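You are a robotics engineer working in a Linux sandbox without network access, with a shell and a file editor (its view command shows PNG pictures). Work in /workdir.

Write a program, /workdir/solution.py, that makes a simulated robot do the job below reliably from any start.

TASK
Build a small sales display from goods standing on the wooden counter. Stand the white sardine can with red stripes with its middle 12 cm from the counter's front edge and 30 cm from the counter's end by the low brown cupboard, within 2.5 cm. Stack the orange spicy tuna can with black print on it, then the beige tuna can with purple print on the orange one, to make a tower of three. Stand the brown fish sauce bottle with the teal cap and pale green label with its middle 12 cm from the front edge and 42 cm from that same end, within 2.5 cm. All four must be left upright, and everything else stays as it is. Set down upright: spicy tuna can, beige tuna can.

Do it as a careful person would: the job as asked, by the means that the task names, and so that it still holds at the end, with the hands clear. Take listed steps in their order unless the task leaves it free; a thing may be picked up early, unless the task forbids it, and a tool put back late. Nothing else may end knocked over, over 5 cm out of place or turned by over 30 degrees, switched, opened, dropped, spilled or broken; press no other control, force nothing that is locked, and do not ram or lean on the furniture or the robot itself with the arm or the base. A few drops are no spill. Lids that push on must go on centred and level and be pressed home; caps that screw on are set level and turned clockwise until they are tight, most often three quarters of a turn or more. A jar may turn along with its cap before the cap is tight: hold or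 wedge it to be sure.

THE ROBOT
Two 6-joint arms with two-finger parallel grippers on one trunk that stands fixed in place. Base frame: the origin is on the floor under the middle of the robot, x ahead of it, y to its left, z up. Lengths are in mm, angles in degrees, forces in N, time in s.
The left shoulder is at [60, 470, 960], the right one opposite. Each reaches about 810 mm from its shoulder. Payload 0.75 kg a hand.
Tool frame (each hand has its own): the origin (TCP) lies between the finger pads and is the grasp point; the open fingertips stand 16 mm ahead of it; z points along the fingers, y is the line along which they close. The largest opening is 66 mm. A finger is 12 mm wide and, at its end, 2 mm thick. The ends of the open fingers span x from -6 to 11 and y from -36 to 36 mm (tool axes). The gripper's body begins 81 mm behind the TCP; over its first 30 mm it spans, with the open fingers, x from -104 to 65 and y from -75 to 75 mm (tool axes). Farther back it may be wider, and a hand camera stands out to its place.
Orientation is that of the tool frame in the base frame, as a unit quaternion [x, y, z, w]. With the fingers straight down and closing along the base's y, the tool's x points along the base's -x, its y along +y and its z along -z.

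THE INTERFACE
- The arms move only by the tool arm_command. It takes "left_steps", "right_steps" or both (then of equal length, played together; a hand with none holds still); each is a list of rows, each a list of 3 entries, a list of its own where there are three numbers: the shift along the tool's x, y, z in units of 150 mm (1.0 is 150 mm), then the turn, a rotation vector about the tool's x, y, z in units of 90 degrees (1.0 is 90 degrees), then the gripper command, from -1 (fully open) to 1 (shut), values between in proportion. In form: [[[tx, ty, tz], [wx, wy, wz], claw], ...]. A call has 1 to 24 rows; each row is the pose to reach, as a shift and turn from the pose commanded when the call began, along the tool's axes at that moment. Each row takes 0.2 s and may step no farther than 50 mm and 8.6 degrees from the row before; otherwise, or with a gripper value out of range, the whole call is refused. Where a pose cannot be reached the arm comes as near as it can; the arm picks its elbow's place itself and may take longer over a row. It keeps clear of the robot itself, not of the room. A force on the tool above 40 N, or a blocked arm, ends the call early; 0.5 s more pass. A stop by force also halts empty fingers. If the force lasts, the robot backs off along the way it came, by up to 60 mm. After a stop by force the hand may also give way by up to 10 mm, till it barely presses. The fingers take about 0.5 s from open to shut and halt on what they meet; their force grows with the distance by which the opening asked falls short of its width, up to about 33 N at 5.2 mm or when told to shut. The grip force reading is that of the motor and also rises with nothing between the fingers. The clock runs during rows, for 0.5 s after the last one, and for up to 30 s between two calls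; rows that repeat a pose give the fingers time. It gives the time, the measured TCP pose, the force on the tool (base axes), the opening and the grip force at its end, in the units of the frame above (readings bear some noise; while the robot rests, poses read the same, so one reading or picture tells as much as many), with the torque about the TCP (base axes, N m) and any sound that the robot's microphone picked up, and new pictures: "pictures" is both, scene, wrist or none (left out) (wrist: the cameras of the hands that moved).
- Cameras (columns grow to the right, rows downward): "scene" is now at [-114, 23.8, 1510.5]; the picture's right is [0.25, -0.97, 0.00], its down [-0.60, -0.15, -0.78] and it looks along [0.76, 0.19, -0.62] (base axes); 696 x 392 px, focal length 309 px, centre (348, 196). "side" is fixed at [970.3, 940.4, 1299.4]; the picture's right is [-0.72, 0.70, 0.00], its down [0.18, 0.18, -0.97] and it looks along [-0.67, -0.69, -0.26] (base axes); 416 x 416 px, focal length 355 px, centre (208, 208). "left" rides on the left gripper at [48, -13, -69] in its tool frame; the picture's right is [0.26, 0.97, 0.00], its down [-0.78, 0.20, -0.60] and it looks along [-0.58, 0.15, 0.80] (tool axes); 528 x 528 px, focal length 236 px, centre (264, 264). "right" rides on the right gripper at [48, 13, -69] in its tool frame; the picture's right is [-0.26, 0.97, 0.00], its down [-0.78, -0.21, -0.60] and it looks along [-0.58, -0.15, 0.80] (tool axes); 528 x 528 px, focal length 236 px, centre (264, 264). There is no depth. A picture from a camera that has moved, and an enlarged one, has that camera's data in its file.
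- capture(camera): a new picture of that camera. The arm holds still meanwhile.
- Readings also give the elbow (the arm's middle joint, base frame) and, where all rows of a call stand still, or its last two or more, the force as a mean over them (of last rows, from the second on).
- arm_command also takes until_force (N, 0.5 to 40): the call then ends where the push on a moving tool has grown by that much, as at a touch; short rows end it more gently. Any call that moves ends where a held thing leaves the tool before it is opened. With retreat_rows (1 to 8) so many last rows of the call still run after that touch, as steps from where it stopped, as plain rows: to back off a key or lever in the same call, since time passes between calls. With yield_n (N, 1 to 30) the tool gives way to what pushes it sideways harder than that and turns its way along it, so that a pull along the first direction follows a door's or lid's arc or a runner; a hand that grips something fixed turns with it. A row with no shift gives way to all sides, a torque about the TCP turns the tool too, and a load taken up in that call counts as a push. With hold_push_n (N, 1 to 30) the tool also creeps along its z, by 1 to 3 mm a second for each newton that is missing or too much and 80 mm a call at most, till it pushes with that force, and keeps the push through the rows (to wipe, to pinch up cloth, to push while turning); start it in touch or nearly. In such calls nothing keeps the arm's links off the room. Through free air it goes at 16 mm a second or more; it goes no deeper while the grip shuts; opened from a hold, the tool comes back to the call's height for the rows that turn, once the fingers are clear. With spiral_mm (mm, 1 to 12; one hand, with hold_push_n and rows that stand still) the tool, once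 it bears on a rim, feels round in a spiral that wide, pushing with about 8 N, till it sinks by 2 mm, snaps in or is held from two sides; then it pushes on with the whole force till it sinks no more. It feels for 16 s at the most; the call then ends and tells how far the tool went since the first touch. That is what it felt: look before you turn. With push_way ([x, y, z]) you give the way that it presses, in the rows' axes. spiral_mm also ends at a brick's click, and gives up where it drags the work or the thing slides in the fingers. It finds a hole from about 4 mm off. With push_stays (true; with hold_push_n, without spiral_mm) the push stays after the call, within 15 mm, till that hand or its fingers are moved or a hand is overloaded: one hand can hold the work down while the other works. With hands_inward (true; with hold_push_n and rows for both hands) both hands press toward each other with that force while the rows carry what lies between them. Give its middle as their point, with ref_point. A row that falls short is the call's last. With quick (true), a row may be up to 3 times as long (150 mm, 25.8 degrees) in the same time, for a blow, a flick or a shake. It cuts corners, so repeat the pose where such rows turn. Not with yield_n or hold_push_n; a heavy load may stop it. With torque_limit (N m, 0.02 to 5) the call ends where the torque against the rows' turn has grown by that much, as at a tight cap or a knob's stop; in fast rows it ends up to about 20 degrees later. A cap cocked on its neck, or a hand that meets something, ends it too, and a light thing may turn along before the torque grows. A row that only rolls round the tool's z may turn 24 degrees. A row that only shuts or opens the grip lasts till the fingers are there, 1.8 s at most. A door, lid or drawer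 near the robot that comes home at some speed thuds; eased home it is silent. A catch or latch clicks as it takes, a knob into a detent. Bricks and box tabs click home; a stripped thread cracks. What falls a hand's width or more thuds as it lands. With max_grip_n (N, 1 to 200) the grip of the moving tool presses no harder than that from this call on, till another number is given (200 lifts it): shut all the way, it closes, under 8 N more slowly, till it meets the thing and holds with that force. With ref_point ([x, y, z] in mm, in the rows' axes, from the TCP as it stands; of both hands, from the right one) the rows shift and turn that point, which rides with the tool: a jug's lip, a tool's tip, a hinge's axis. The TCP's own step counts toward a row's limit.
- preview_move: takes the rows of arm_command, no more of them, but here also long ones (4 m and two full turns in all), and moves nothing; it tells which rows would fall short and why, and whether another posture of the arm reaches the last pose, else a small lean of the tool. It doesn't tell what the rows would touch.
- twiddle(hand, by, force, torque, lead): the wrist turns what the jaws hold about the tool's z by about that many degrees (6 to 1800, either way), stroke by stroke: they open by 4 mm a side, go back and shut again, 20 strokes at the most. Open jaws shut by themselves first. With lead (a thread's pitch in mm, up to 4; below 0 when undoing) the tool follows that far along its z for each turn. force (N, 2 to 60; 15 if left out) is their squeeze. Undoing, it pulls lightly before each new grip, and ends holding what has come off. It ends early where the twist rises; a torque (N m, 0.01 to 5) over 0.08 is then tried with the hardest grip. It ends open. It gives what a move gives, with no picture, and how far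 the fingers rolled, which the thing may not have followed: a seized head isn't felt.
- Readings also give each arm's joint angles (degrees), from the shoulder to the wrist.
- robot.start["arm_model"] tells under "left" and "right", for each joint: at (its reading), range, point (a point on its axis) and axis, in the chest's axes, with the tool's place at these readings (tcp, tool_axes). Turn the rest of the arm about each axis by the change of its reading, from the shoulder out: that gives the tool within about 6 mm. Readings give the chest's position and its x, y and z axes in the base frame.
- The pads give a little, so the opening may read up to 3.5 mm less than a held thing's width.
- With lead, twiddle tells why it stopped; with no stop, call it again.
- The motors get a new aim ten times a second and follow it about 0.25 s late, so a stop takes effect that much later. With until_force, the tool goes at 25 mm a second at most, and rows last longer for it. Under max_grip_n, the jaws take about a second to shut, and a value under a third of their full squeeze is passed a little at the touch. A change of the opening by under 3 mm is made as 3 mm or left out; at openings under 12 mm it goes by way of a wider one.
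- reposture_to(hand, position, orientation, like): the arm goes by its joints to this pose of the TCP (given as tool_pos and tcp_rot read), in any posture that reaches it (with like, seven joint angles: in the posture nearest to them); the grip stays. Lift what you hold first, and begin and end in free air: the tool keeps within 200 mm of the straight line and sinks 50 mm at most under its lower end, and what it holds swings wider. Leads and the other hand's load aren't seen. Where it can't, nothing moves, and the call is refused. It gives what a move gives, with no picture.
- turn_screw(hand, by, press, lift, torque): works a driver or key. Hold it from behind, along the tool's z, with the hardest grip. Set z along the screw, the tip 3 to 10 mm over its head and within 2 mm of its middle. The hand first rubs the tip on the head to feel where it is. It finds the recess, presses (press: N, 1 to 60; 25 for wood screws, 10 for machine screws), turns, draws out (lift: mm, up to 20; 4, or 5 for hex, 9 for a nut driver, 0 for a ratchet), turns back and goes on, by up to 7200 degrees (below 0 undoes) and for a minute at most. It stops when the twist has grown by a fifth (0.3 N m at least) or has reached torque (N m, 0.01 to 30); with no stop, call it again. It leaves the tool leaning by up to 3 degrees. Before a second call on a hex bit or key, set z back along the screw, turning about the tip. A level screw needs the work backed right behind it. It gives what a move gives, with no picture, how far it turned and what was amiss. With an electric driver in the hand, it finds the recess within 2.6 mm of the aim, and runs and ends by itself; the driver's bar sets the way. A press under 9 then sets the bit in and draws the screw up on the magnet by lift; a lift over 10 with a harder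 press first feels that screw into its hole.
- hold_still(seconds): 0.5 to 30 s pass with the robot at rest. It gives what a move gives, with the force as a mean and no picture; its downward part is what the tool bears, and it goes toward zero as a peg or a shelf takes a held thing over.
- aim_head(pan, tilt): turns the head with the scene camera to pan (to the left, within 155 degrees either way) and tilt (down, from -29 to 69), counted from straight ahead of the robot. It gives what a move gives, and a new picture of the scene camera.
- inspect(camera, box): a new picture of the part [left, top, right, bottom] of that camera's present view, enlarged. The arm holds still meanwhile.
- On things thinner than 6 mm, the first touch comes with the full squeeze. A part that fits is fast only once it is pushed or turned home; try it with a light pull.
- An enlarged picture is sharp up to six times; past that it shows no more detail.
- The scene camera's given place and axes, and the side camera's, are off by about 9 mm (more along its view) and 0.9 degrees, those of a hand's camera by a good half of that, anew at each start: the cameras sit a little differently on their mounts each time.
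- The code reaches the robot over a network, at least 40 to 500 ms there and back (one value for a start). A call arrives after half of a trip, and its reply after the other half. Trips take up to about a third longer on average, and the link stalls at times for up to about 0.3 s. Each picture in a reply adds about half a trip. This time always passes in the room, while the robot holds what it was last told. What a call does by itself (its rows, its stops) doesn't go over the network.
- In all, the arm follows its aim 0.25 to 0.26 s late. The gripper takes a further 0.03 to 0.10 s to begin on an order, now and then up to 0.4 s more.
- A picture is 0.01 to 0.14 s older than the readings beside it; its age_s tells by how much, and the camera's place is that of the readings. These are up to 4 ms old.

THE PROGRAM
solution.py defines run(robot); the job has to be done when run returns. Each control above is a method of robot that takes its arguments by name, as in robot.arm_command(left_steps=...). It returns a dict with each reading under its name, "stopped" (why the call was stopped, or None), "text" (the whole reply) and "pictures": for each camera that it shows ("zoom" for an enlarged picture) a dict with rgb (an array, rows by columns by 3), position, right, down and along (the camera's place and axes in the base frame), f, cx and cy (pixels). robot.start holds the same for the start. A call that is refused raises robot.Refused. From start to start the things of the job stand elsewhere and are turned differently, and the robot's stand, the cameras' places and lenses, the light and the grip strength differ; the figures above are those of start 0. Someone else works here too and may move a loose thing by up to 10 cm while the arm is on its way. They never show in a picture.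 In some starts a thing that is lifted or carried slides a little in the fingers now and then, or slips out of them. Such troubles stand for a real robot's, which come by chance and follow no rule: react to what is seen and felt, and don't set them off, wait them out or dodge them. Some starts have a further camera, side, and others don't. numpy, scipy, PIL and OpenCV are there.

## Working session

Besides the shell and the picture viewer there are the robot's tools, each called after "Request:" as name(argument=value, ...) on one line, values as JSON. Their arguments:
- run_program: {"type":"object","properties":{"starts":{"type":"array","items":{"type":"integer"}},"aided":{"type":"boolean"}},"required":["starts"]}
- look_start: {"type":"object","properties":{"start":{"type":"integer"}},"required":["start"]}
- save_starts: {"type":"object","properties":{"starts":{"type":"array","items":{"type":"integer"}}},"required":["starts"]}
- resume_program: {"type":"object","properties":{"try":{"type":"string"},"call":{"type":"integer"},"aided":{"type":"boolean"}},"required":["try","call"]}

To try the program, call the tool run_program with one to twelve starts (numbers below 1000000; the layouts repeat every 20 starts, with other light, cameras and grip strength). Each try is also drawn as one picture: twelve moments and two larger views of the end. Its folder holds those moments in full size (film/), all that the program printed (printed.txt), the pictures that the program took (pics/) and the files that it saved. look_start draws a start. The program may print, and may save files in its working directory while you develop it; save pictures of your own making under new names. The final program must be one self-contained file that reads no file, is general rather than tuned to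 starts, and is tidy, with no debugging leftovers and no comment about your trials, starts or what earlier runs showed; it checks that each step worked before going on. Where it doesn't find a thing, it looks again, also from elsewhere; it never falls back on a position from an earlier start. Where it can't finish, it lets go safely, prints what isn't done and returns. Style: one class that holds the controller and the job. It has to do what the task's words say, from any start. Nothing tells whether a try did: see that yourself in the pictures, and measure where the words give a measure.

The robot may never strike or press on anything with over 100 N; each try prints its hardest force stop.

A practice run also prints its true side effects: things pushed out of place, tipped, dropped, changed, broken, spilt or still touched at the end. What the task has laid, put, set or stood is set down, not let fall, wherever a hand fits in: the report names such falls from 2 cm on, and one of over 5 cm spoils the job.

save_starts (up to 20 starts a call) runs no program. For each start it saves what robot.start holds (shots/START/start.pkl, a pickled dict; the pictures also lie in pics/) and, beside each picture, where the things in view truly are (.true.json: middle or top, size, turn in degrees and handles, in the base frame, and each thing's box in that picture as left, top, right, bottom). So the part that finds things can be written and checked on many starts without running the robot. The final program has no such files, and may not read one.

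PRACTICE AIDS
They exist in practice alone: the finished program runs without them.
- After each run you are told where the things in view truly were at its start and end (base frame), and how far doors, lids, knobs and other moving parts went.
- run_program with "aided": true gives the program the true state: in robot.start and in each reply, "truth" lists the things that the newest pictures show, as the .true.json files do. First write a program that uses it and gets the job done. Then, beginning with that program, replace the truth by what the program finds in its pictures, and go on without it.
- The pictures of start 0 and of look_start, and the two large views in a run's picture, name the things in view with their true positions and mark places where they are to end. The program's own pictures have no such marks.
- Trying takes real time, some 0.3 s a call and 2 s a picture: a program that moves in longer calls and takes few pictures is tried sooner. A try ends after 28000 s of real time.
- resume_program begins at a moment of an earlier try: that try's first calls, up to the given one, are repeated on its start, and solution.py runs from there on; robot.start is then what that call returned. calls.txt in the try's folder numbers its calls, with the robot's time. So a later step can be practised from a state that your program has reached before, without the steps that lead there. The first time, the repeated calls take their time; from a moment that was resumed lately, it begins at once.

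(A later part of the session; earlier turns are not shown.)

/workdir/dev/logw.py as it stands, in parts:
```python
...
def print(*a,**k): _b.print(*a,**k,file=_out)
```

Request:
run_program(starts=[0,3,5,8,11,18], aided=true)

```text
start 0: the program ran to its end; ended at 163 s after 114 calls; force stops 0; side effects: tuna can tipped; picture: runs/011_start0/film.png
truly, at the start (base frame, mm): sardine can middle [588.0, 199.0, 888.0], turned -134.0 degrees; counter front top [505.0, -319.0, 845.0], turned -90.0 degrees; spicy tuna can middle [460.0, 222.0, 889.0], turned -88.0 degrees; tuna can middle [578.0, -66.0, 889.0], turned -64.0 degrees; fish sauce bottle middle [532.0, -252.0, 930.0], turned -107.0 degrees; fish sauce cap middle [532.0, -252.0, 1011.0], turned -107.0 degrees
truly, at the end (base frame, mm): sardine can middle [497.0, 48.0, 888.0], turned -136.0 degrees; counter front top [505.0, -319.0, 845.0], turned -90.0 degrees; spicy tuna can middle [497.0, 46.0, 975.0], turned -96.0 degrees; tuna can middle [507.0, -113.0, 872.0], turned -58.0 degrees; fish sauce bottle middle [532.0, -252.0, 930.0], turned -107.0 degrees; fish sauce cap middle [532.0, -252.0, 1011.0], turned -107.0 degrees; refill bottle cap middle [700.0, -225.0, 1033.0], turned -90.0 degrees
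truly, parts that move: top counter drawer slides from 0 (shut) to 475 (open) mm: 0 at the start, 0 to 0 on the way, 0 at the end; ink pad lid turns from 0 (shut) to 180 (open) degrees: 180 at the start, 180 to 180 on the way, 180 at the end; second counter drawer slides from 0 (shut) to 475 (open) mm: 0 at the start, 0 to 0 on the way, 0 at the end

start 3: the program ran to its end; ended at 381 s after 210 calls; force stops 0; side effects: none; picture: runs/011_start3/film.png
truly, at the start (base frame, mm): sardine can middle [488.0, 136.0, 888.0], turned 133.0 degrees; counter front top [455.0, -369.0, 845.0], turned -90.0 degrees; spicy tuna can middle [374.0, 175.0, 889.0], turned -122.0 degrees; tuna can middle [466.0, -126.0, 889.0], turned 131.0 degrees; fish sauce bottle middle [542.0, -255.0, 930.0], turned -173.0 degrees; fish sauce cap middle [542.0, -255.0, 1011.0], turned -173.0 degrees; refill bottle cap middle [650.0, -275.0, 1033.0], turned -90.0 degrees; coin middle [625.0, -60.0, 846.0], turned -90.0 degrees
truly, at the end (base frame, mm): sardine can middle [451.0, 3.0, 888.0], turned 121.0 degrees; counter front top [455.0, -369.0, 845.0], turned -90.0 degrees; spicy tuna can middle [450.0, 3.0, 975.0], turned -45.0 degrees; tuna can middle [451.0, 2.0, 1063.0], turned 140.0 degrees; fish sauce bottle middle [453.0, -119.0, 930.0], turned -156.0 degrees; fish sauce cap middle [453.0, -119.0, 1011.0], turned -156.0 degrees; refill bottle cap middle [650.0, -275.0, 1033.0], turned -90.0 degrees; empty refill bottle middle [650.0, -275.0, 942.0], turned -90.0 degrees
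truly, parts that move: top counter drawer slides from 0 (shut) to 475 (open) mm: 0 at the start, 0 to 0 on the way, 0 at the end; second counter drawer slides from 0 (shut) to 475 (open) mm: 0 at the start, 0 to 0 on the way, 0 at the end; ink pad lid turns from 0 (shut) to 180 (open) degrees: 180 at the start, 180 to 180 on the way, 180 at the end; kitchen scale tare button slides from 0 (shut) to 2 (open) mm: -0 at the start, -0 to -0 on the way, -0 at the end

start 5: the program ran to its end; ended at 327 s after 202 calls; force stops 0; side effects: none; picture: runs/011_start5/film.png
truly, at the start (base frame, mm): sardine can middle [497.0, 197.0, 888.0], turned -53.0 degrees; counter front top [405.0, -319.0, 845.0], turned -90.0 degrees; spicy tuna can middle [371.0, 207.0, 889.0], turned 79.0 degrees; tuna can middle [476.0, -104.0, 889.0], turned 35.0 degrees; fish sauce bottle middle [336.0, -257.0, 930.0], turned -53.0 degrees; fish sauce cap middle [336.0, -257.0, 1011.0], turned -53.0 degrees; refill bottle cap middle [600.0, -225.0, 1033.0], turned -90.0 degrees; empty refill bottle middle [600.0, -225.0, 942.0], turned -90.0 degrees; coin middle [575.0, -10.0, 846.0], turned -90.0 degrees; credit slip middle [600.0, -128.0, 846.0], its own corners [[535.0, -164.0, 845.0], [662.0, -168.0, 845.0], [665.0, -92.0, 845.0], [538.0, -88.0, 845.0]], 100% lying open; credit slip pad middle [605.0, 120.0, 849.0], turned -93.0 degrees; coin middle [630.0, -50.0, 846.0], turned -40.0 degrees
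truly, at the end (base frame, mm): sardine can middle [394.0, 51.0, 888.0], turned 28.0 degrees; counter front top [405.0, -319.0, 845.0], turned -90.0 degrees; spicy tuna can middle [393.0, 50.0, 975.0], turned 70.0 degrees; tuna can middle [391.0, 50.0, 1063.0], turned 66.0 degrees; fish sauce bottle middle [401.0, -74.0, 930.0], turned -41.0 degrees; refill bottle cap middle [600.0, -225.0, 1033.0], turned -90.0 degrees; fish sauce cap middle [401.0, -74.0, 1011.0], turned -41.0 degrees; empty refill bottle middle [600.0, -225.0, 942.0], turned -90.0 degrees; calculator middle [630.0, 270.0, 855.0], turned -86.0 degrees
truly, parts that move: kitchen scale tare button slides from 0 (shut) to 2 (open) mm: -0 at the start, -0 to -0 on the way, -0 at the end; top counter drawer slides from 0 (shut) to 475 (open) mm: 0 at the start, 0 to 0 on the way, 0 at the end; ink pad lid turns from 0 (shut) to 180 (open) degrees: 180 at the start, 180 to 180 on the way, 180 at the end; second counter drawer slides from 0 (shut) to 475 (open) mm: 0 at the start, 0 to 0 on the way, 0 at the end; left counter cupboard door turns from 0 (shut) to 108 (open) degrees: 0 at the start, 0 to 0 on the way, 0 at the end

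start 8: the program ran to its end; ended at 220 s after 114 calls; force stops 1, the hardest at 40 N; side effects: tuna can tipped; picture: runs/011_start8/film.png
truly, at the start (base frame, mm): sardine can middle [506.0, 157.0, 888.0], turned 106.0 degrees; counter front top [455.0, -319.0, 845.0], turned -90.0 degrees; spicy tuna can middle [397.0, 152.0, 889.0], turned -18.0 degrees; tuna can middle [531.0, -68.0, 889.0], turned -98.0 degrees; fish sauce bottle middle [501.0, -255.0, 930.0], turned 160.0 degrees; fish sauce cap middle [501.0, -255.0, 1011.0], turned 160.0 degrees; refill bottle cap middle [650.0, -225.0, 1033.0], turned -90.0 degrees; empty refill bottle middle [650.0, -225.0, 942.0], turned -90.0 degrees; coin middle [625.0, -10.0, 846.0], turned -90.0 degrees
truly, at the end (base frame, mm): sardine can middle [459.0, 51.0, 888.0], turned 122.0 degrees; counter front top [455.0, -319.0, 845.0], turned -90.0 degrees; spicy tuna can middle [457.0, 51.0, 975.0], turned -18.0 degrees; tuna can middle [562.0, -199.0, 872.0], turned -64.0 degrees; fish sauce bottle middle [501.0, -255.0, 930.0], turned 160.0 degrees; fish sauce cap middle [501.0, -255.0, 1011.0], turned 160.0 degrees; refill bottle cap middle [650.0, -225.0, 1033.0], turned -90.0 degrees; empty refill bottle middle [650.0, -225.0, 942.0], turned -90.0 degrees
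truly, parts that move: top counter drawer slides from 0 (shut) to 475 (open) mm: 0 at the start, 0 to 0 on the way, 0 at the end; second counter drawer slides from 0 (shut) to 475 (open) mm: 0 at the start, 0 to 0 on the way, 0 at the end

start 11: the program ran to its end; ended at 346 s after 189 calls; force stops 1, the hardest at 40 N; side effects: none; picture: runs/011_start11/film.png
truly, at the start (base frame, mm): sardine can middle [425.0, 217.0, 888.0], turned 172.0 degrees; counter front top [355.0, -319.0, 845.0], turned -90.0 degrees; spicy tuna can middle [270.0, 193.0, 889.0], turned -124.0 degrees; tuna can middle [401.0, -107.0, 889.0], turned -50.0 degrees; fish sauce bottle middle [394.0, -256.0, 930.0], turned 155.0 degrees; fish sauce cap middle [394.0, -256.0, 1011.0], turned 155.0 degrees; refill bottle cap middle [550.0, -225.0, 1033.0], turned -90.0 degrees; empty refill bottle middle [550.0, -225.0, 942.0], turned -90.0 degrees; coin middle [525.0, -10.0, 846.0], turned -90.0 degrees; credit slip pad middle [555.0, 120.0, 849.0], turned -93.0 degrees; credit slip middle [550.0, -128.0, 846.0], its own corners [[485.0, -164.0, 845.0], [612.0, -168.0, 845.0], [615.0, -92.0, 845.0], [488.0, -88.0, 845.0]], 100% lying open; calculator middle [580.0, 270.0, 855.0], turned -86.0 degrees; coin middle [580.0, -50.0, 846.0], turned -40.0 degrees; top counter drawer middle [489.0, 88.0, 731.0], slid to 0.0 (shut 0.0, open 475.0); coin middle [630.0, 5.0, 846.0], turned 10.0 degrees; rubber stamp middle [685.0, 150.0, 884.0], turned -90.0 degrees
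truly, at the end (base frame, mm): sardine can middle [351.0, 48.0, 888.0], turned -130.0 degrees; counter front top [355.0, -319.0, 845.0], turned -90.0 degrees; spicy tuna can middle [353.0, 52.0, 975.0], turned -133.0 degrees; tuna can middle [351.0, 52.0, 1063.0], turned 0.0 degrees; fish sauce bottle middle [347.0, -62.0, 930.0], turned 176.0 degrees; refill bottle cap middle [550.0, -225.0, 1033.0], turned -90.0 degrees; empty refill bottle middle [550.0, -225.0, 942.0], turned -90.0 degrees; fish sauce cap middle [347.0, -62.0, 1011.0], turned 176.0 degrees; rice scoop middle [620.0, -340.0, 866.0], turned 2.0 degrees; calculator middle [580.0, 270.0, 855.0], turned -86.0 degrees; kitchen scale middle [605.0, -500.0, 854.0], turned -90.0 degrees
truly, parts that move: top counter drawer slides from 0 (shut) to 475 (open) mm: 0 at the start, 0 to 0 on the way, 0 at the end; kitchen scale tare button slides from 0 (shut) to 2 (open) mm: -0 at the start, -0 to -0 on the way, -0 at the end; ink pad lid turns from 0 (shut) to 180 (open) degrees: 180 at the start, 180 to 180 on the way, 180 at the end; second counter drawer slides from 0 (shut) to 475 (open) mm: 0 at the start, 0 to 0 on the way, 0 at the end

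start 18: the program ran to its end; ended at 255 s after 163 calls; force stops 0; side effects: tuna can tipped; picture: runs/011_start18/film.png
truly, at the start (base frame, mm): sardine can middle [532.0, 136.0, 888.0], turned -42.0 degrees; counter front top [455.0, -319.0, 845.0], turned -90.0 degrees; spicy tuna can middle [393.0, 152.0, 889.0], turned -20.0 degrees; tuna can middle [531.0, -88.0, 889.0], turned -24.0 degrees; fish sauce bottle middle [441.0, -243.0, 930.0], turned 17.0 degrees; fish sauce cap middle [441.0, -243.0, 1011.0], turned 17.0 degrees; refill bottle cap middle [650.0, -225.0, 1033.0], turned -90.0 degrees; credit slip pad middle [655.0, 120.0, 849.0], turned -93.0 degrees; empty refill bottle middle [650.0, -225.0, 942.0], turned -90.0 degrees; coin middle [625.0, -10.0, 846.0], turned -90.0 degrees
truly, at the end (base frame, mm): sardine can middle [460.0, 51.0, 888.0], turned -7.0 degrees; counter front top [455.0, -319.0, 845.0], turned -90.0 degrees; spicy tuna can middle [459.0, 51.0, 975.0], turned -48.0 degrees; tuna can middle [461.0, -89.0, 872.0], turned -45.0 degrees; fish sauce bottle middle [441.0, -243.0, 930.0], turned 17.0 degrees; fish sauce cap middle [441.0, -243.0, 1011.0], turned 17.0 degrees; refill bottle cap middle [650.0, -225.0, 1033.0], turned -90.0 degrees; empty refill bottle middle [650.0, -225.0, 942.0], turned -90.0 degrees
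truly, parts that move: top counter drawer slides from 0 (shut) to 475 (open) mm: 0 at the start, 0 to 0 on the way, 0 at the end; ink pad lid turns from 0 (shut) to 180 (open) degrees: 180 at the start, 180 to 180 on the way, 180 at the end; second counter drawer slides from 0 (shut) to 475 (open) mm: 0 at the start, 0 to 0 on the way, 0 at the end
```

```bash
cd /workdir/dev; python3 summ.py 011; cd ../runs; for s in 0 3 5 8 11 18; do echo == $s; grep -A14 ' tip ' 011_start$s/out.txt | grep -v ' go ' | cut -c1-230; done
```

```text
0 |#45 sar-l |#76 spi-l Stopped: no arm gets the beige tuna can to its place Not done: the beige tuna can is not in its place. Not done: the fish sauce bottle is not in its place.
3 look(0.62,j35) |#39 spi-l look(0.23,j23) |#51 spi-r |#83 sar-l |#111 spi-r |#149 bei-r |#184 fis-r
5 |#47 sar-r |#77 sar-l slide31 load0.6 |#107 spi-l |#139 bei-r slide6 |#176 fis-r
8 #33 stopped stopped in row 5 (left |#46 sar-l |#81 spi-l Stopped: no arm gets the beige tuna can to its place Not done: the beige tuna can is not in its place. Not done: the fish sauce bottle is not in its place.
11 look(0.68,j42) look(0.22,j23) look(0.62,j40) |#56 sar-r |#88 spi-r |#125 bei-r |#161 fis-r
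18 |#43 sar-l |#72 spi-l #113 FAIL(53.3) slide11 |#130 spi-l Stopped: no arm gets the beige tuna can to its place Not done: the beige tuna can is not in its place. Not done: the fish sauce bottle is not in its place.
== 0
52 #34 tip beige tuna can ('y', 50)
64 #39 truth [('sardine can', [588.0, 199.0, 888.0], 0), ('spicy tuna can', [460.0, 222.0, 889.0], 0), ('tuna can', [507.0, -113.0, 872.0], 90), ('fish sauce bottle', [532.0, -252.0, 930.0], 0)]
64 #40 head spicy tuna can 0.77 [461.5 218.2 842.8] [-0.  0.  1.] True [ 30.8 -19. ]
64 #41 head fish sauce bottle 0.61 [ 526.3 -258.8  847.2] [-0. -0.  1.] True [-66.5  33.8]
64 #42 head sardine can 0.68 [590.2 193.9 844.6] [-0.  0.  1.] True [-9.8 18. ]
64 #44 head beige tuna can 0.3 [ 680.6 -287.8  852.9] [-0. -0.  1.] True [ 2.7 -2.4]
64 #45 head beige tuna can 0.72 [ 462.8 -141.6  876.3] [ 0.9  0.5 -0. ] True [-4.9  9.5]
64 #45 state spicy [ 81.3 128.2   0. ] fish  [154.9 605.6   0. ] sardi [212.1 151.5   0. ] beige [ 92.5 488.   27. ]
64 #45 transfer sardine can left 7.2 pitch 62 swing -15 0 to [122.3 300.9   0. ]
73 #47 look left sardine can 150.0 0.63 miss [ 35.7   8.8 172.4] lean [-1.9 -2.3 -0.1] jump [-8.  21.4 -9.9]
76 #49 look left sardine can 75.0 0.61 miss [-4.4 -6.1 76.4] lean [-0.8 -2.2 -0. ] jump [ -1.2 -10.8  -0.3]
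82 #54 look left sardine can 36.0 0.59 miss [-4.  -0.  29.6] lean [ 0.2 -3.  -0.1] jump [-1.2 -0.2  6.3]
84 #57 look left sardine can 0.0 0.63 miss [ 3.4 -0.7  3.3] lean [ 0.1 -2.9 -0.1] jump [ 0.  -0.6 -3.2]
== 3
55 #29 tip spicy tuna can ('z', -60)
68 #34 truth [('sardine can', [488.0, 136.0, 888.0], 0), ('spicy tuna can', [415.0, 179.0, 889.0], 0), ('tuna can', [466.0, -126.0, 889.0], 0), ('fish sauce bottle', [542.0, -255.0, 930.0], 0)]
68 #35 head beige tuna can 0.73 [ 458.5 -104.5  847.8] [-0. -0.  1.] True [10.3 -8.2]
68 #36 head sardine can 0.72 [486.3 158.2 842. ] [ 0. -0.  1.] True [-7.4 15.7]
68 #37 head fish sauce bottle 0.65 [ 534.7 -232.4  846.1] [-0. -0.  1.] True [-60.6  31.6]
68 #39 head spicy tuna can 0.77 [411.3 201.8 843.5] [ 0. -0.  1.] True [ 28.9 -21. ]
68 #39 state beige [137.3 428.5   0. ] sardi [159.4 166.1   0. ] fish  [212.1 556.9   0. ] spicy [ 85.9 122.    0. ]
68 #39 direct 61 detour 22
68 #39 transfer spicy tuna can left 22.2 pitch 55 swing -2 -2 to [75.6 70.6  0. ]
89 #41 look left spicy tuna can 150.0 0.7 miss [  3.4  -4.7 179.1] lean [ 1.  -0.2 -0. ] jump [ 4.5 -7.4 -1.1]
92 #43 look left spicy tuna can 75.0 0.23 miss [-17.8  -2.4  62.3] lean [ 1.  -0.2 -0. ] jump [ 2.6 -8.3 20.8]
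97 #46 head spicy tuna can 0.14 [424.5 195.4 856.6] [0. 0. 1.] False [-0.2  0.8]
== 5
54 #33 tip sardine can ('y', 50)
68 #39 truth [('sardine can', [322.0, 2.0, 872.0], 90), ('spicy tuna can', [371.0, 207.0, 889.0], 0), ('tuna can', [476.0, -104.0, 889.0], 0), ('fish sauce bottle', [336.0, -257.0, 930.0], 0)]
68 #40 head fish sauce bottle 0.67 [ 324.  -251.7  844.9] [-0.  0.  1.] True [-70.2  36.8]
68 #41 head spicy tuna can 0.79 [358.8 211.4 845.9] [ 0. -0.  1.] True [ 31.6 -18.5]
68 #42 head beige tuna can 0.76 [464.3 -99.2 842.2] [0. 0. 1.] True [ 9.4 -4.6]
68 #44 head sardine can 0.38 [ 567.2 -216.3  864.2] [0. 0. 1.] True [-14.6  21.3]
68 #45 head sardine can 0.39 [ 556.9 -210.3  863.9] [ 0. -0.  1.] True [-15.3  22.6]
68 #46 head sardine can 0.38 [ 587.2 -221.2  840.9] [-0.  0.  1.] True [-14.8  22.4]
68 #47 head sardine can 0.76 [288.1  46.5 880.4] [ 0.4 -0.9 -0. ] True [-28.  37.]
68 #47 state fish  [ 56.3 605.2   0. ] spicy [ 91.5 142.1   0. ] beige [194.2 451.3   0. ] sardi [ 24.6 307.7  27. ]
68 #47 transfer sardine can right 22.9 pitch 50 swing 49 -17 to [ 71.8 399.4   0. ]
94 #50 look right sardine can 150.0 0.72 miss [-18.3  -9.5 170.9] lean [-1.5 -0.7  1.1] jump [-4.5 -1.4 -2.4]
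97 #52 look right sardine can 75.0 0.74 miss [ 5.  -0.9 72.1] lean [-1.4 -0.6  1. ] jump [0.2 3.3 1.8]
== 8
68 #34 tip beige tuna can ('z', 60)
82 #39 truth [('sardine can', [506.0, 157.0, 888.0], 0), ('spicy tuna can', [397.0, 152.0, 889.0], 0), ('tuna can', [562.0, -199.0, 872.0], 90), ('fish sauce bottle', [501.0, -255.0, 930.0], 0)]
82 #40 head spicy tuna can 0.74 [379.2 165.5 842.3] [0. 0. 1.] True [ 30.3 -19.2]
82 #41 head sardine can 0.71 [487.8 171.1 842. ] [0. 0. 1.] True [-8.6 17.7]
82 #42 head fish sauce bottle 0.64 [ 486.9 -242.2  844.4] [-0.  0.  1.] True [-65.2  34.2]
82 #44 head beige tuna can 0.34 [ 619.4 -263.9  851.4] [0. 0. 1.] True [ 3.5 -3.5]
82 #45 head beige tuna can 0.24 [ 577.  -195.   848.3] [-0.  0.  1.] True [-8.9 16.3]
82 #46 head beige tuna can 0.8 [ 588.  -165.6  869.3] [-0.9 -0.4  0. ] True [-1.6  5. ]
82 #46 state spicy [ 67.5 197.7   0. ] sardi [175.3 192.6   0. ] fish  [170.3 604.6   0. ] beige [271.3 528.6  27. ]
82 #46 transfer sardine can left 25.2 pitch 70 swing 0 31 to [117.1 298.8   0. ]
97 #48 look left sardine can 150.0 0.81 miss [ 13.9 -25.2 185.2] lean [ 1.2  4.1 -0.2] jump [-11.  -22.3  -6.4]
101 #50 look left sardine can 75.0 0.74 miss [ 1.  12.7 79.7] lean [ 1.2  3.8 -0.1] jump [ 6.8  9.7 -1.3]
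104 #52 look left sardine can 36.0 0.72 miss [-2.6  5.7 32.1] lean [ 0.8  3.8 -0.1] jump [2.5 4.6 1. ]
== 11
83 #46 tip sardine can ('z', -60)
96 #51 truth [('sardine can', [398.0, 135.0, 888.0], 0), ('spicy tuna can', [270.0, 193.0, 889.0], 0), ('tuna can', [401.0, -107.0, 889.0], 0), ('fish sauce bottle', [394.0, -256.0, 930.0], 0)]
96 #52 head spicy tuna can 0.62 [259.4 181.8 832. ] [0. 0. 1.] True [ 28.1 -16.2]
96 #53 head beige tuna can 0.74 [ 386.8 -120.6  844.9] [-0.  0.  1.] True [ 8.1 -4.5]
96 #54 head fish sauce bottle 0.68 [ 378.7 -269.1  848.2] [0. 0. 1.] True [-64.6  33.8]
96 #56 head sardine can 0.73 [386.1 123.6 837.2] [0. 0. 1.] True [-8.7 17.4]
96 #56 state spicy [ 39.8 154.6   0. ] beige [171.5 453.5   0. ] fish  [164.9 603.5   0. ] sardi [167.  211.1   0. ]
96 #56 transfer sardine can right 0.7 pitch 50 swing -1 -1 to [118.1 299.2   0. ]
106 #58 look right sardine can 150.0 0.61 miss [-18.9  10.3 172.3] lean [-1.8 -2.2 -0.1] jump [ 8.8 27.9  9.9]
110 #60 look right sardine can 75.0 0.59 miss [-2.8  0.  65.6] lean [-1.7 -1.8 -0.1] jump [-4.1 -4.  -2.5]
117 #65 look right sardine can 36.0 0.63 miss [-0.8 -0.4 35.3] lean [-1.9 -1.8 -0.1] jump [-0.8 -0.9 -0.3]
121 #68 look right sardine can 0.0 0.63 miss [ 0.1  1.2 -1.7] lean [-2.3 -2.4 -0.1] jump [-1.2 -1.  -0.5]
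124 #70 grip 53.2 31.4 0.36 [32.4 -0.8 41.4] [-34.5   0.3 -45.8]
== 18
52 #32 tip beige tuna can ('y', 50)
65 #37 truth [('sardine can', [532.0, 136.0, 888.0], 0), ('spicy tuna can', [393.0, 152.0, 889.0], 0), ('tuna can', [461.0, -89.0, 872.0], 90), ('fish sauce bottle', [441.0, -243.0, 930.0], 0)]
65 #38 head spicy tuna can 0.72 [404.2 160.3 843.7] [-0. -0.  1.] True [ 29.4 -18. ]
65 #39 head fish sauce bottle 0.68 [ 445.1 -236.6  847.1] [ 0. -0.  1.] True [-68.1  33.9]
65 #40 head sardine can 0.72 [541.3 142.6 846.7] [-0. -0.  1.] True [-9.8 18.7]
65 #42 head beige tuna can 0.24 [ 664.7 -282.5  835. ] [-0. -0.  1.] True [ 2.8 -2.8]
65 #43 head beige tuna can 0.73 [ 431.4 -113.4  879.3] [ 0.7  0.7 -0. ] True [-4.2 13. ]
65 #43 state spicy [ 64.  199.6   0. ] fish  [112.3 596.7   0. ] sardi [204.2 215.8   0. ] beige [101.3 473.3  27. ]
65 #43 transfer sardine can left 13.3 pitch 70 swing -16 29 to [121.3 300.5   0. ]
75 #45 look left sardine can 150.0 0.69 miss [ -2.9  -1.7 172.9] lean [-4.2 -2.3 -0.2] jump [12.3 -7.3  1.7]
78 #47 look left sardine can 75.0 0.7 miss [-2.8 -9.7 60.8] lean [-4.7 -1.4 -0.2] jump [-8.8 -2.6  0.3]
84 #52 look left sardine can 36.0 0.73 miss [-10.3   2.9  37.5] lean [-5.  -1.2 -0.2] jump [ 7.5 -6.9  2. ]
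86 #54 look left sardine can 0.0 0.74 miss [ 2.5 -1.3  3.5] lean [-5.1 -0.8 -0.2] jump [-1.8  0.3 -0.9]
```

```bash
cd /workdir/runs; p(){ echo "== $1"; awk -v a=$2 -v b=$3 '{n=substr($2,2)+0} n>=a && n<=b' 011_start$1/out.txt | grep -v ' head ' | cut -c1-170; }; p 18 86 130; p 5 58 107 | grep -v look; grep -n "stopped" 011_start11/out.txt; python3 - <<'EOF'
import pickle,glob
for d in ['011_start11','010_start31']:
    L=[e for e in pickle.load(open(d+'/log.pkl','rb')) if e[0]!='note']
    for i,(c,k,o) in enumerate(L):
        if o.get('stopped'):
            for j in (i-2,i-1,i):
                oo=L[j][2]
                if 'right_tool_pos' in oo: print(d,j,L[j][0],list(L[j][1]),oo['right_tool_pos'],oo['right_contact_force'],oo['right_joint angles'],oo['right_moment'],oo.get('stopped'))
EOF
```

```text
== 18
138 #86 load 1.44 grip 54.9 swing [-0.3  0.   0.2] 53.0
138 #86 carry (872, [[394.0, 102.0, 932.0], [394.0, 102.0, 1039.0], [461.0, 35.0, 1039.0]])
143 #88 load 1.37 grip 55.3 swing [-0.5  0.   0.4] 53.0
143 #90 stack 0.71 0.7 miss [ -6.6  -0.4 -48. ] lean [-0.6 -0.4] gap 47.6 [-15.6, 15.6, -8.4]
148 #92 stack 0.66 0.68 miss [  0.8  -1.1 -13.2] lean [0.8 0. ] gap 12.8 [15.1, -15.2, 2.4]
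151 #94 stack 0.64 0.68 miss [ 2.1 -0.7 -2.2] lean [ 0.8 -0.8] gap 1.6 [-9.5, 11.9, -0.3]
153 #96 stack 0.64 0.65 miss [ 3.5 -0.2 -3.4] lean [ 1. -1.] gap 2.7 [7.4, -7.2, -4.9]
155 #98 stack 0.64 0.68 miss [  1.4   0.4 -10.7] lean [ 0.9 -0.1] gap 10.3 [4.2, -3.8, -7.1]
158 #100 stack 0.61 0.67 miss [ 0.6  0.5 -4.1] lean [ 1.2 -0.4] gap 3.5 [-11.4, 11.7, -5.4]
160 #102 stack 0.61 0.65 miss [-1.6  1.4 -8.2] lean [0.9 0.2] gap 7.8 [2.7, -3.8, -9.7]
162 #104 stack 0.62 0.65 miss [ 1.2 -1.  -2.5] lean [ 1.  -0.5] gap 1.9 [2.7, -4.1, 4.9]
164 #106 stack 0.63 0.67 miss [ 0.2 -0.8 -7.7] lean [ 0.9 -0.4] gap 7.2 [1.5, -1.0, -11.2]
167 #108 stack 0.6 0.66 miss [ 0.3  0.3 -2.7] lean [ 1.  -0.6] gap 2.2 [-12.4, 14.0, -5.7]
169 #110 stack 0.62 0.66 miss [-0.7 -0.2 -7.9] lean [ 0.8 -0.1] gap 7.5 [5.5, -5.6, -6.9]
171 #112 stack 0.6 0.65 miss [ 0.2 -0.8 -2. ] lean [ 0.8 -0.4] gap 1.6 [-4.2, 5.7, 0.2]
173 #113 done False 53.3
173 #114 load 1.4 grip 55.5 swing [-0.8  0.   0.5] 53.3
173 #114 carry (1635, [[459.0, 36.0, 1001.0], [459.0, 131.0, 1001.0], [462.0, 157.0, 1001.0], [462.0, 157.0, 931.0]])
179 #116 load 1.14 grip 65.5 swing [ 1.4  0.  -0.9] 53.0
183 #118 lower [-0.3  1.   8.7] [2.8, -1.5, 4.3] None
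184 #119 lower [-0.7  1.3  2.3] [-7.8, 5.5, 0.4] None
186 #120 lower [-0.1 -0.2 -1.7] [-11.9, 11.3, -0.1] None
187 #121 lower [ 0.3 -1.3 -1.9] [2.8, 0.2, 11.9] None
195 #125 go left 287 None
200 #126 go right 399 None
200 #130 state beige [100.7 473.4  27. ] sardi [131.4 301.8   0. ] fish  [112.1 596.7   0. ] spicy [133.7 181.    0. ]
200 #130 transfer spicy tuna can left 9.7 pitch 45 swing 12 -2 to [131.4 301.8  86. ]
== 5
107 #60 grip 53.3 23.9 0.71 [38.2  0.1 38.3] [-43.   -0.2 -37.9]
109 #62 load 1.49 grip 53.9 swing [0. 0. 0.] 53.3
109 #62 carry (71, [[344.0, -52.0, 924.0], [344.0, -52.0, 927.0], [344.0, -52.0, 927.0]])
120 #65 load 1.26 grip 53.4 swing [0. 0. 0.] 53.3
124 #67 lower [ 0.8 -0.8 10.3] [-6.2, -7.9, 2.5] None
125 #68 lower [-1.  -0.9  2.4] [-4.7, -13.8, 1.8] None
127 #69 lower [0.7 1.8 2.2] [-4.5, -12.3, 5.8] None
127 #69 done True 53.3
137 #73 go right 461 None
137 #77 state sardi [ 67.2 399.6   0. ] fish  [ 56.3 605.2   0. ] spicy [ 91.4 142.1   0. ] beige [194.1 451.3   0. ]
137 #77 transfer sardine can left 0.7 pitch 50 swing 1 1 to [117.6 299.    0. ]
144 #78 go left 391 None
157 #90 grip 53.3 24.8 0.51 [37.1 -0.  37.2] [-38.5  -0.9 -42.4]
158 #92 load 1.45 grip 51.9 swing [-0.2  0.   0.2] 53.3
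158 #92 carry (114, [[398.0, 42.0, 923.0]])
162 #94 load 0.6 grip 82.8 swing [ 1.5  0.  -1.4] 53.6
165 #96 lower [-0.2  0.7 13.2] [-1.8, 1.2, 0.6] None
167 #97 lower [-0.8  1.6  6.1] [-9.6, 13.5, -2.9] None
168 #98 lower [-0.5 -0.7  3.1] [-9.6, 12.5, -1.3] None
170 #99 lower [-0.6 -1.2  2.6] [-3.7, 4.2, 9.1] None
170 #99 done True 53.6
179 #103 go left 341 None
179 #107 state sardi [114.2 297.8   0. ] fish  [ 56.3 605.2   0. ] spicy [ 91.4 142.1   0. ] beige [194.1 451.3   0. ]
179 #107 transfer spicy tuna can left 7.4 pitch 55 swing 0 0 to [114.2 297.8  86. ]
011_start11 3 arm_command ['left_steps'] [281.9, -69.3, 1100.9] [2.8, 4.9, 3.0] [61.1, 23.4, 0.0, 49.3, -0.1, 108.0, 60.9] [-0.23, 0.18, 0.04] None
011_start11 5 arm_command ['right_steps'] [281.1, -69.4, 1158.4] [3.4, 4.7, 3.2] [61.2, 31.5, 0.0, 23.1, -0.2, 123.9, 60.8] [0.2, -0.01, 0.04] stopped in row 4 (right hand): the force on the tool passed its limit at 40 N (the readings are from after the stop); the commanded pose is now the measured one
010_start31 65 arm_command ['right_steps'] [263.5, 205.3, 913.0] [-2.1, -4.6, -12.1] [73.4, 55.3, 0.0, 37.2, -0.9, 48.7, -1.0] [0.43, -0.17, 0.01] None
010_start31 67 arm_command ['right_steps'] [266.7, 196.7, 933.8] [-10.2, -33.4, -6.7] [73.0, 52.0, 0.0, 39.6, -0.9, 49.7, -0.7] [0.35, -0.2, 0.0] stopped in row 4 (right hand): the force on the tool passed its limit at 40 N (the readings are from after the stop); the commanded pose is now the measured one
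```

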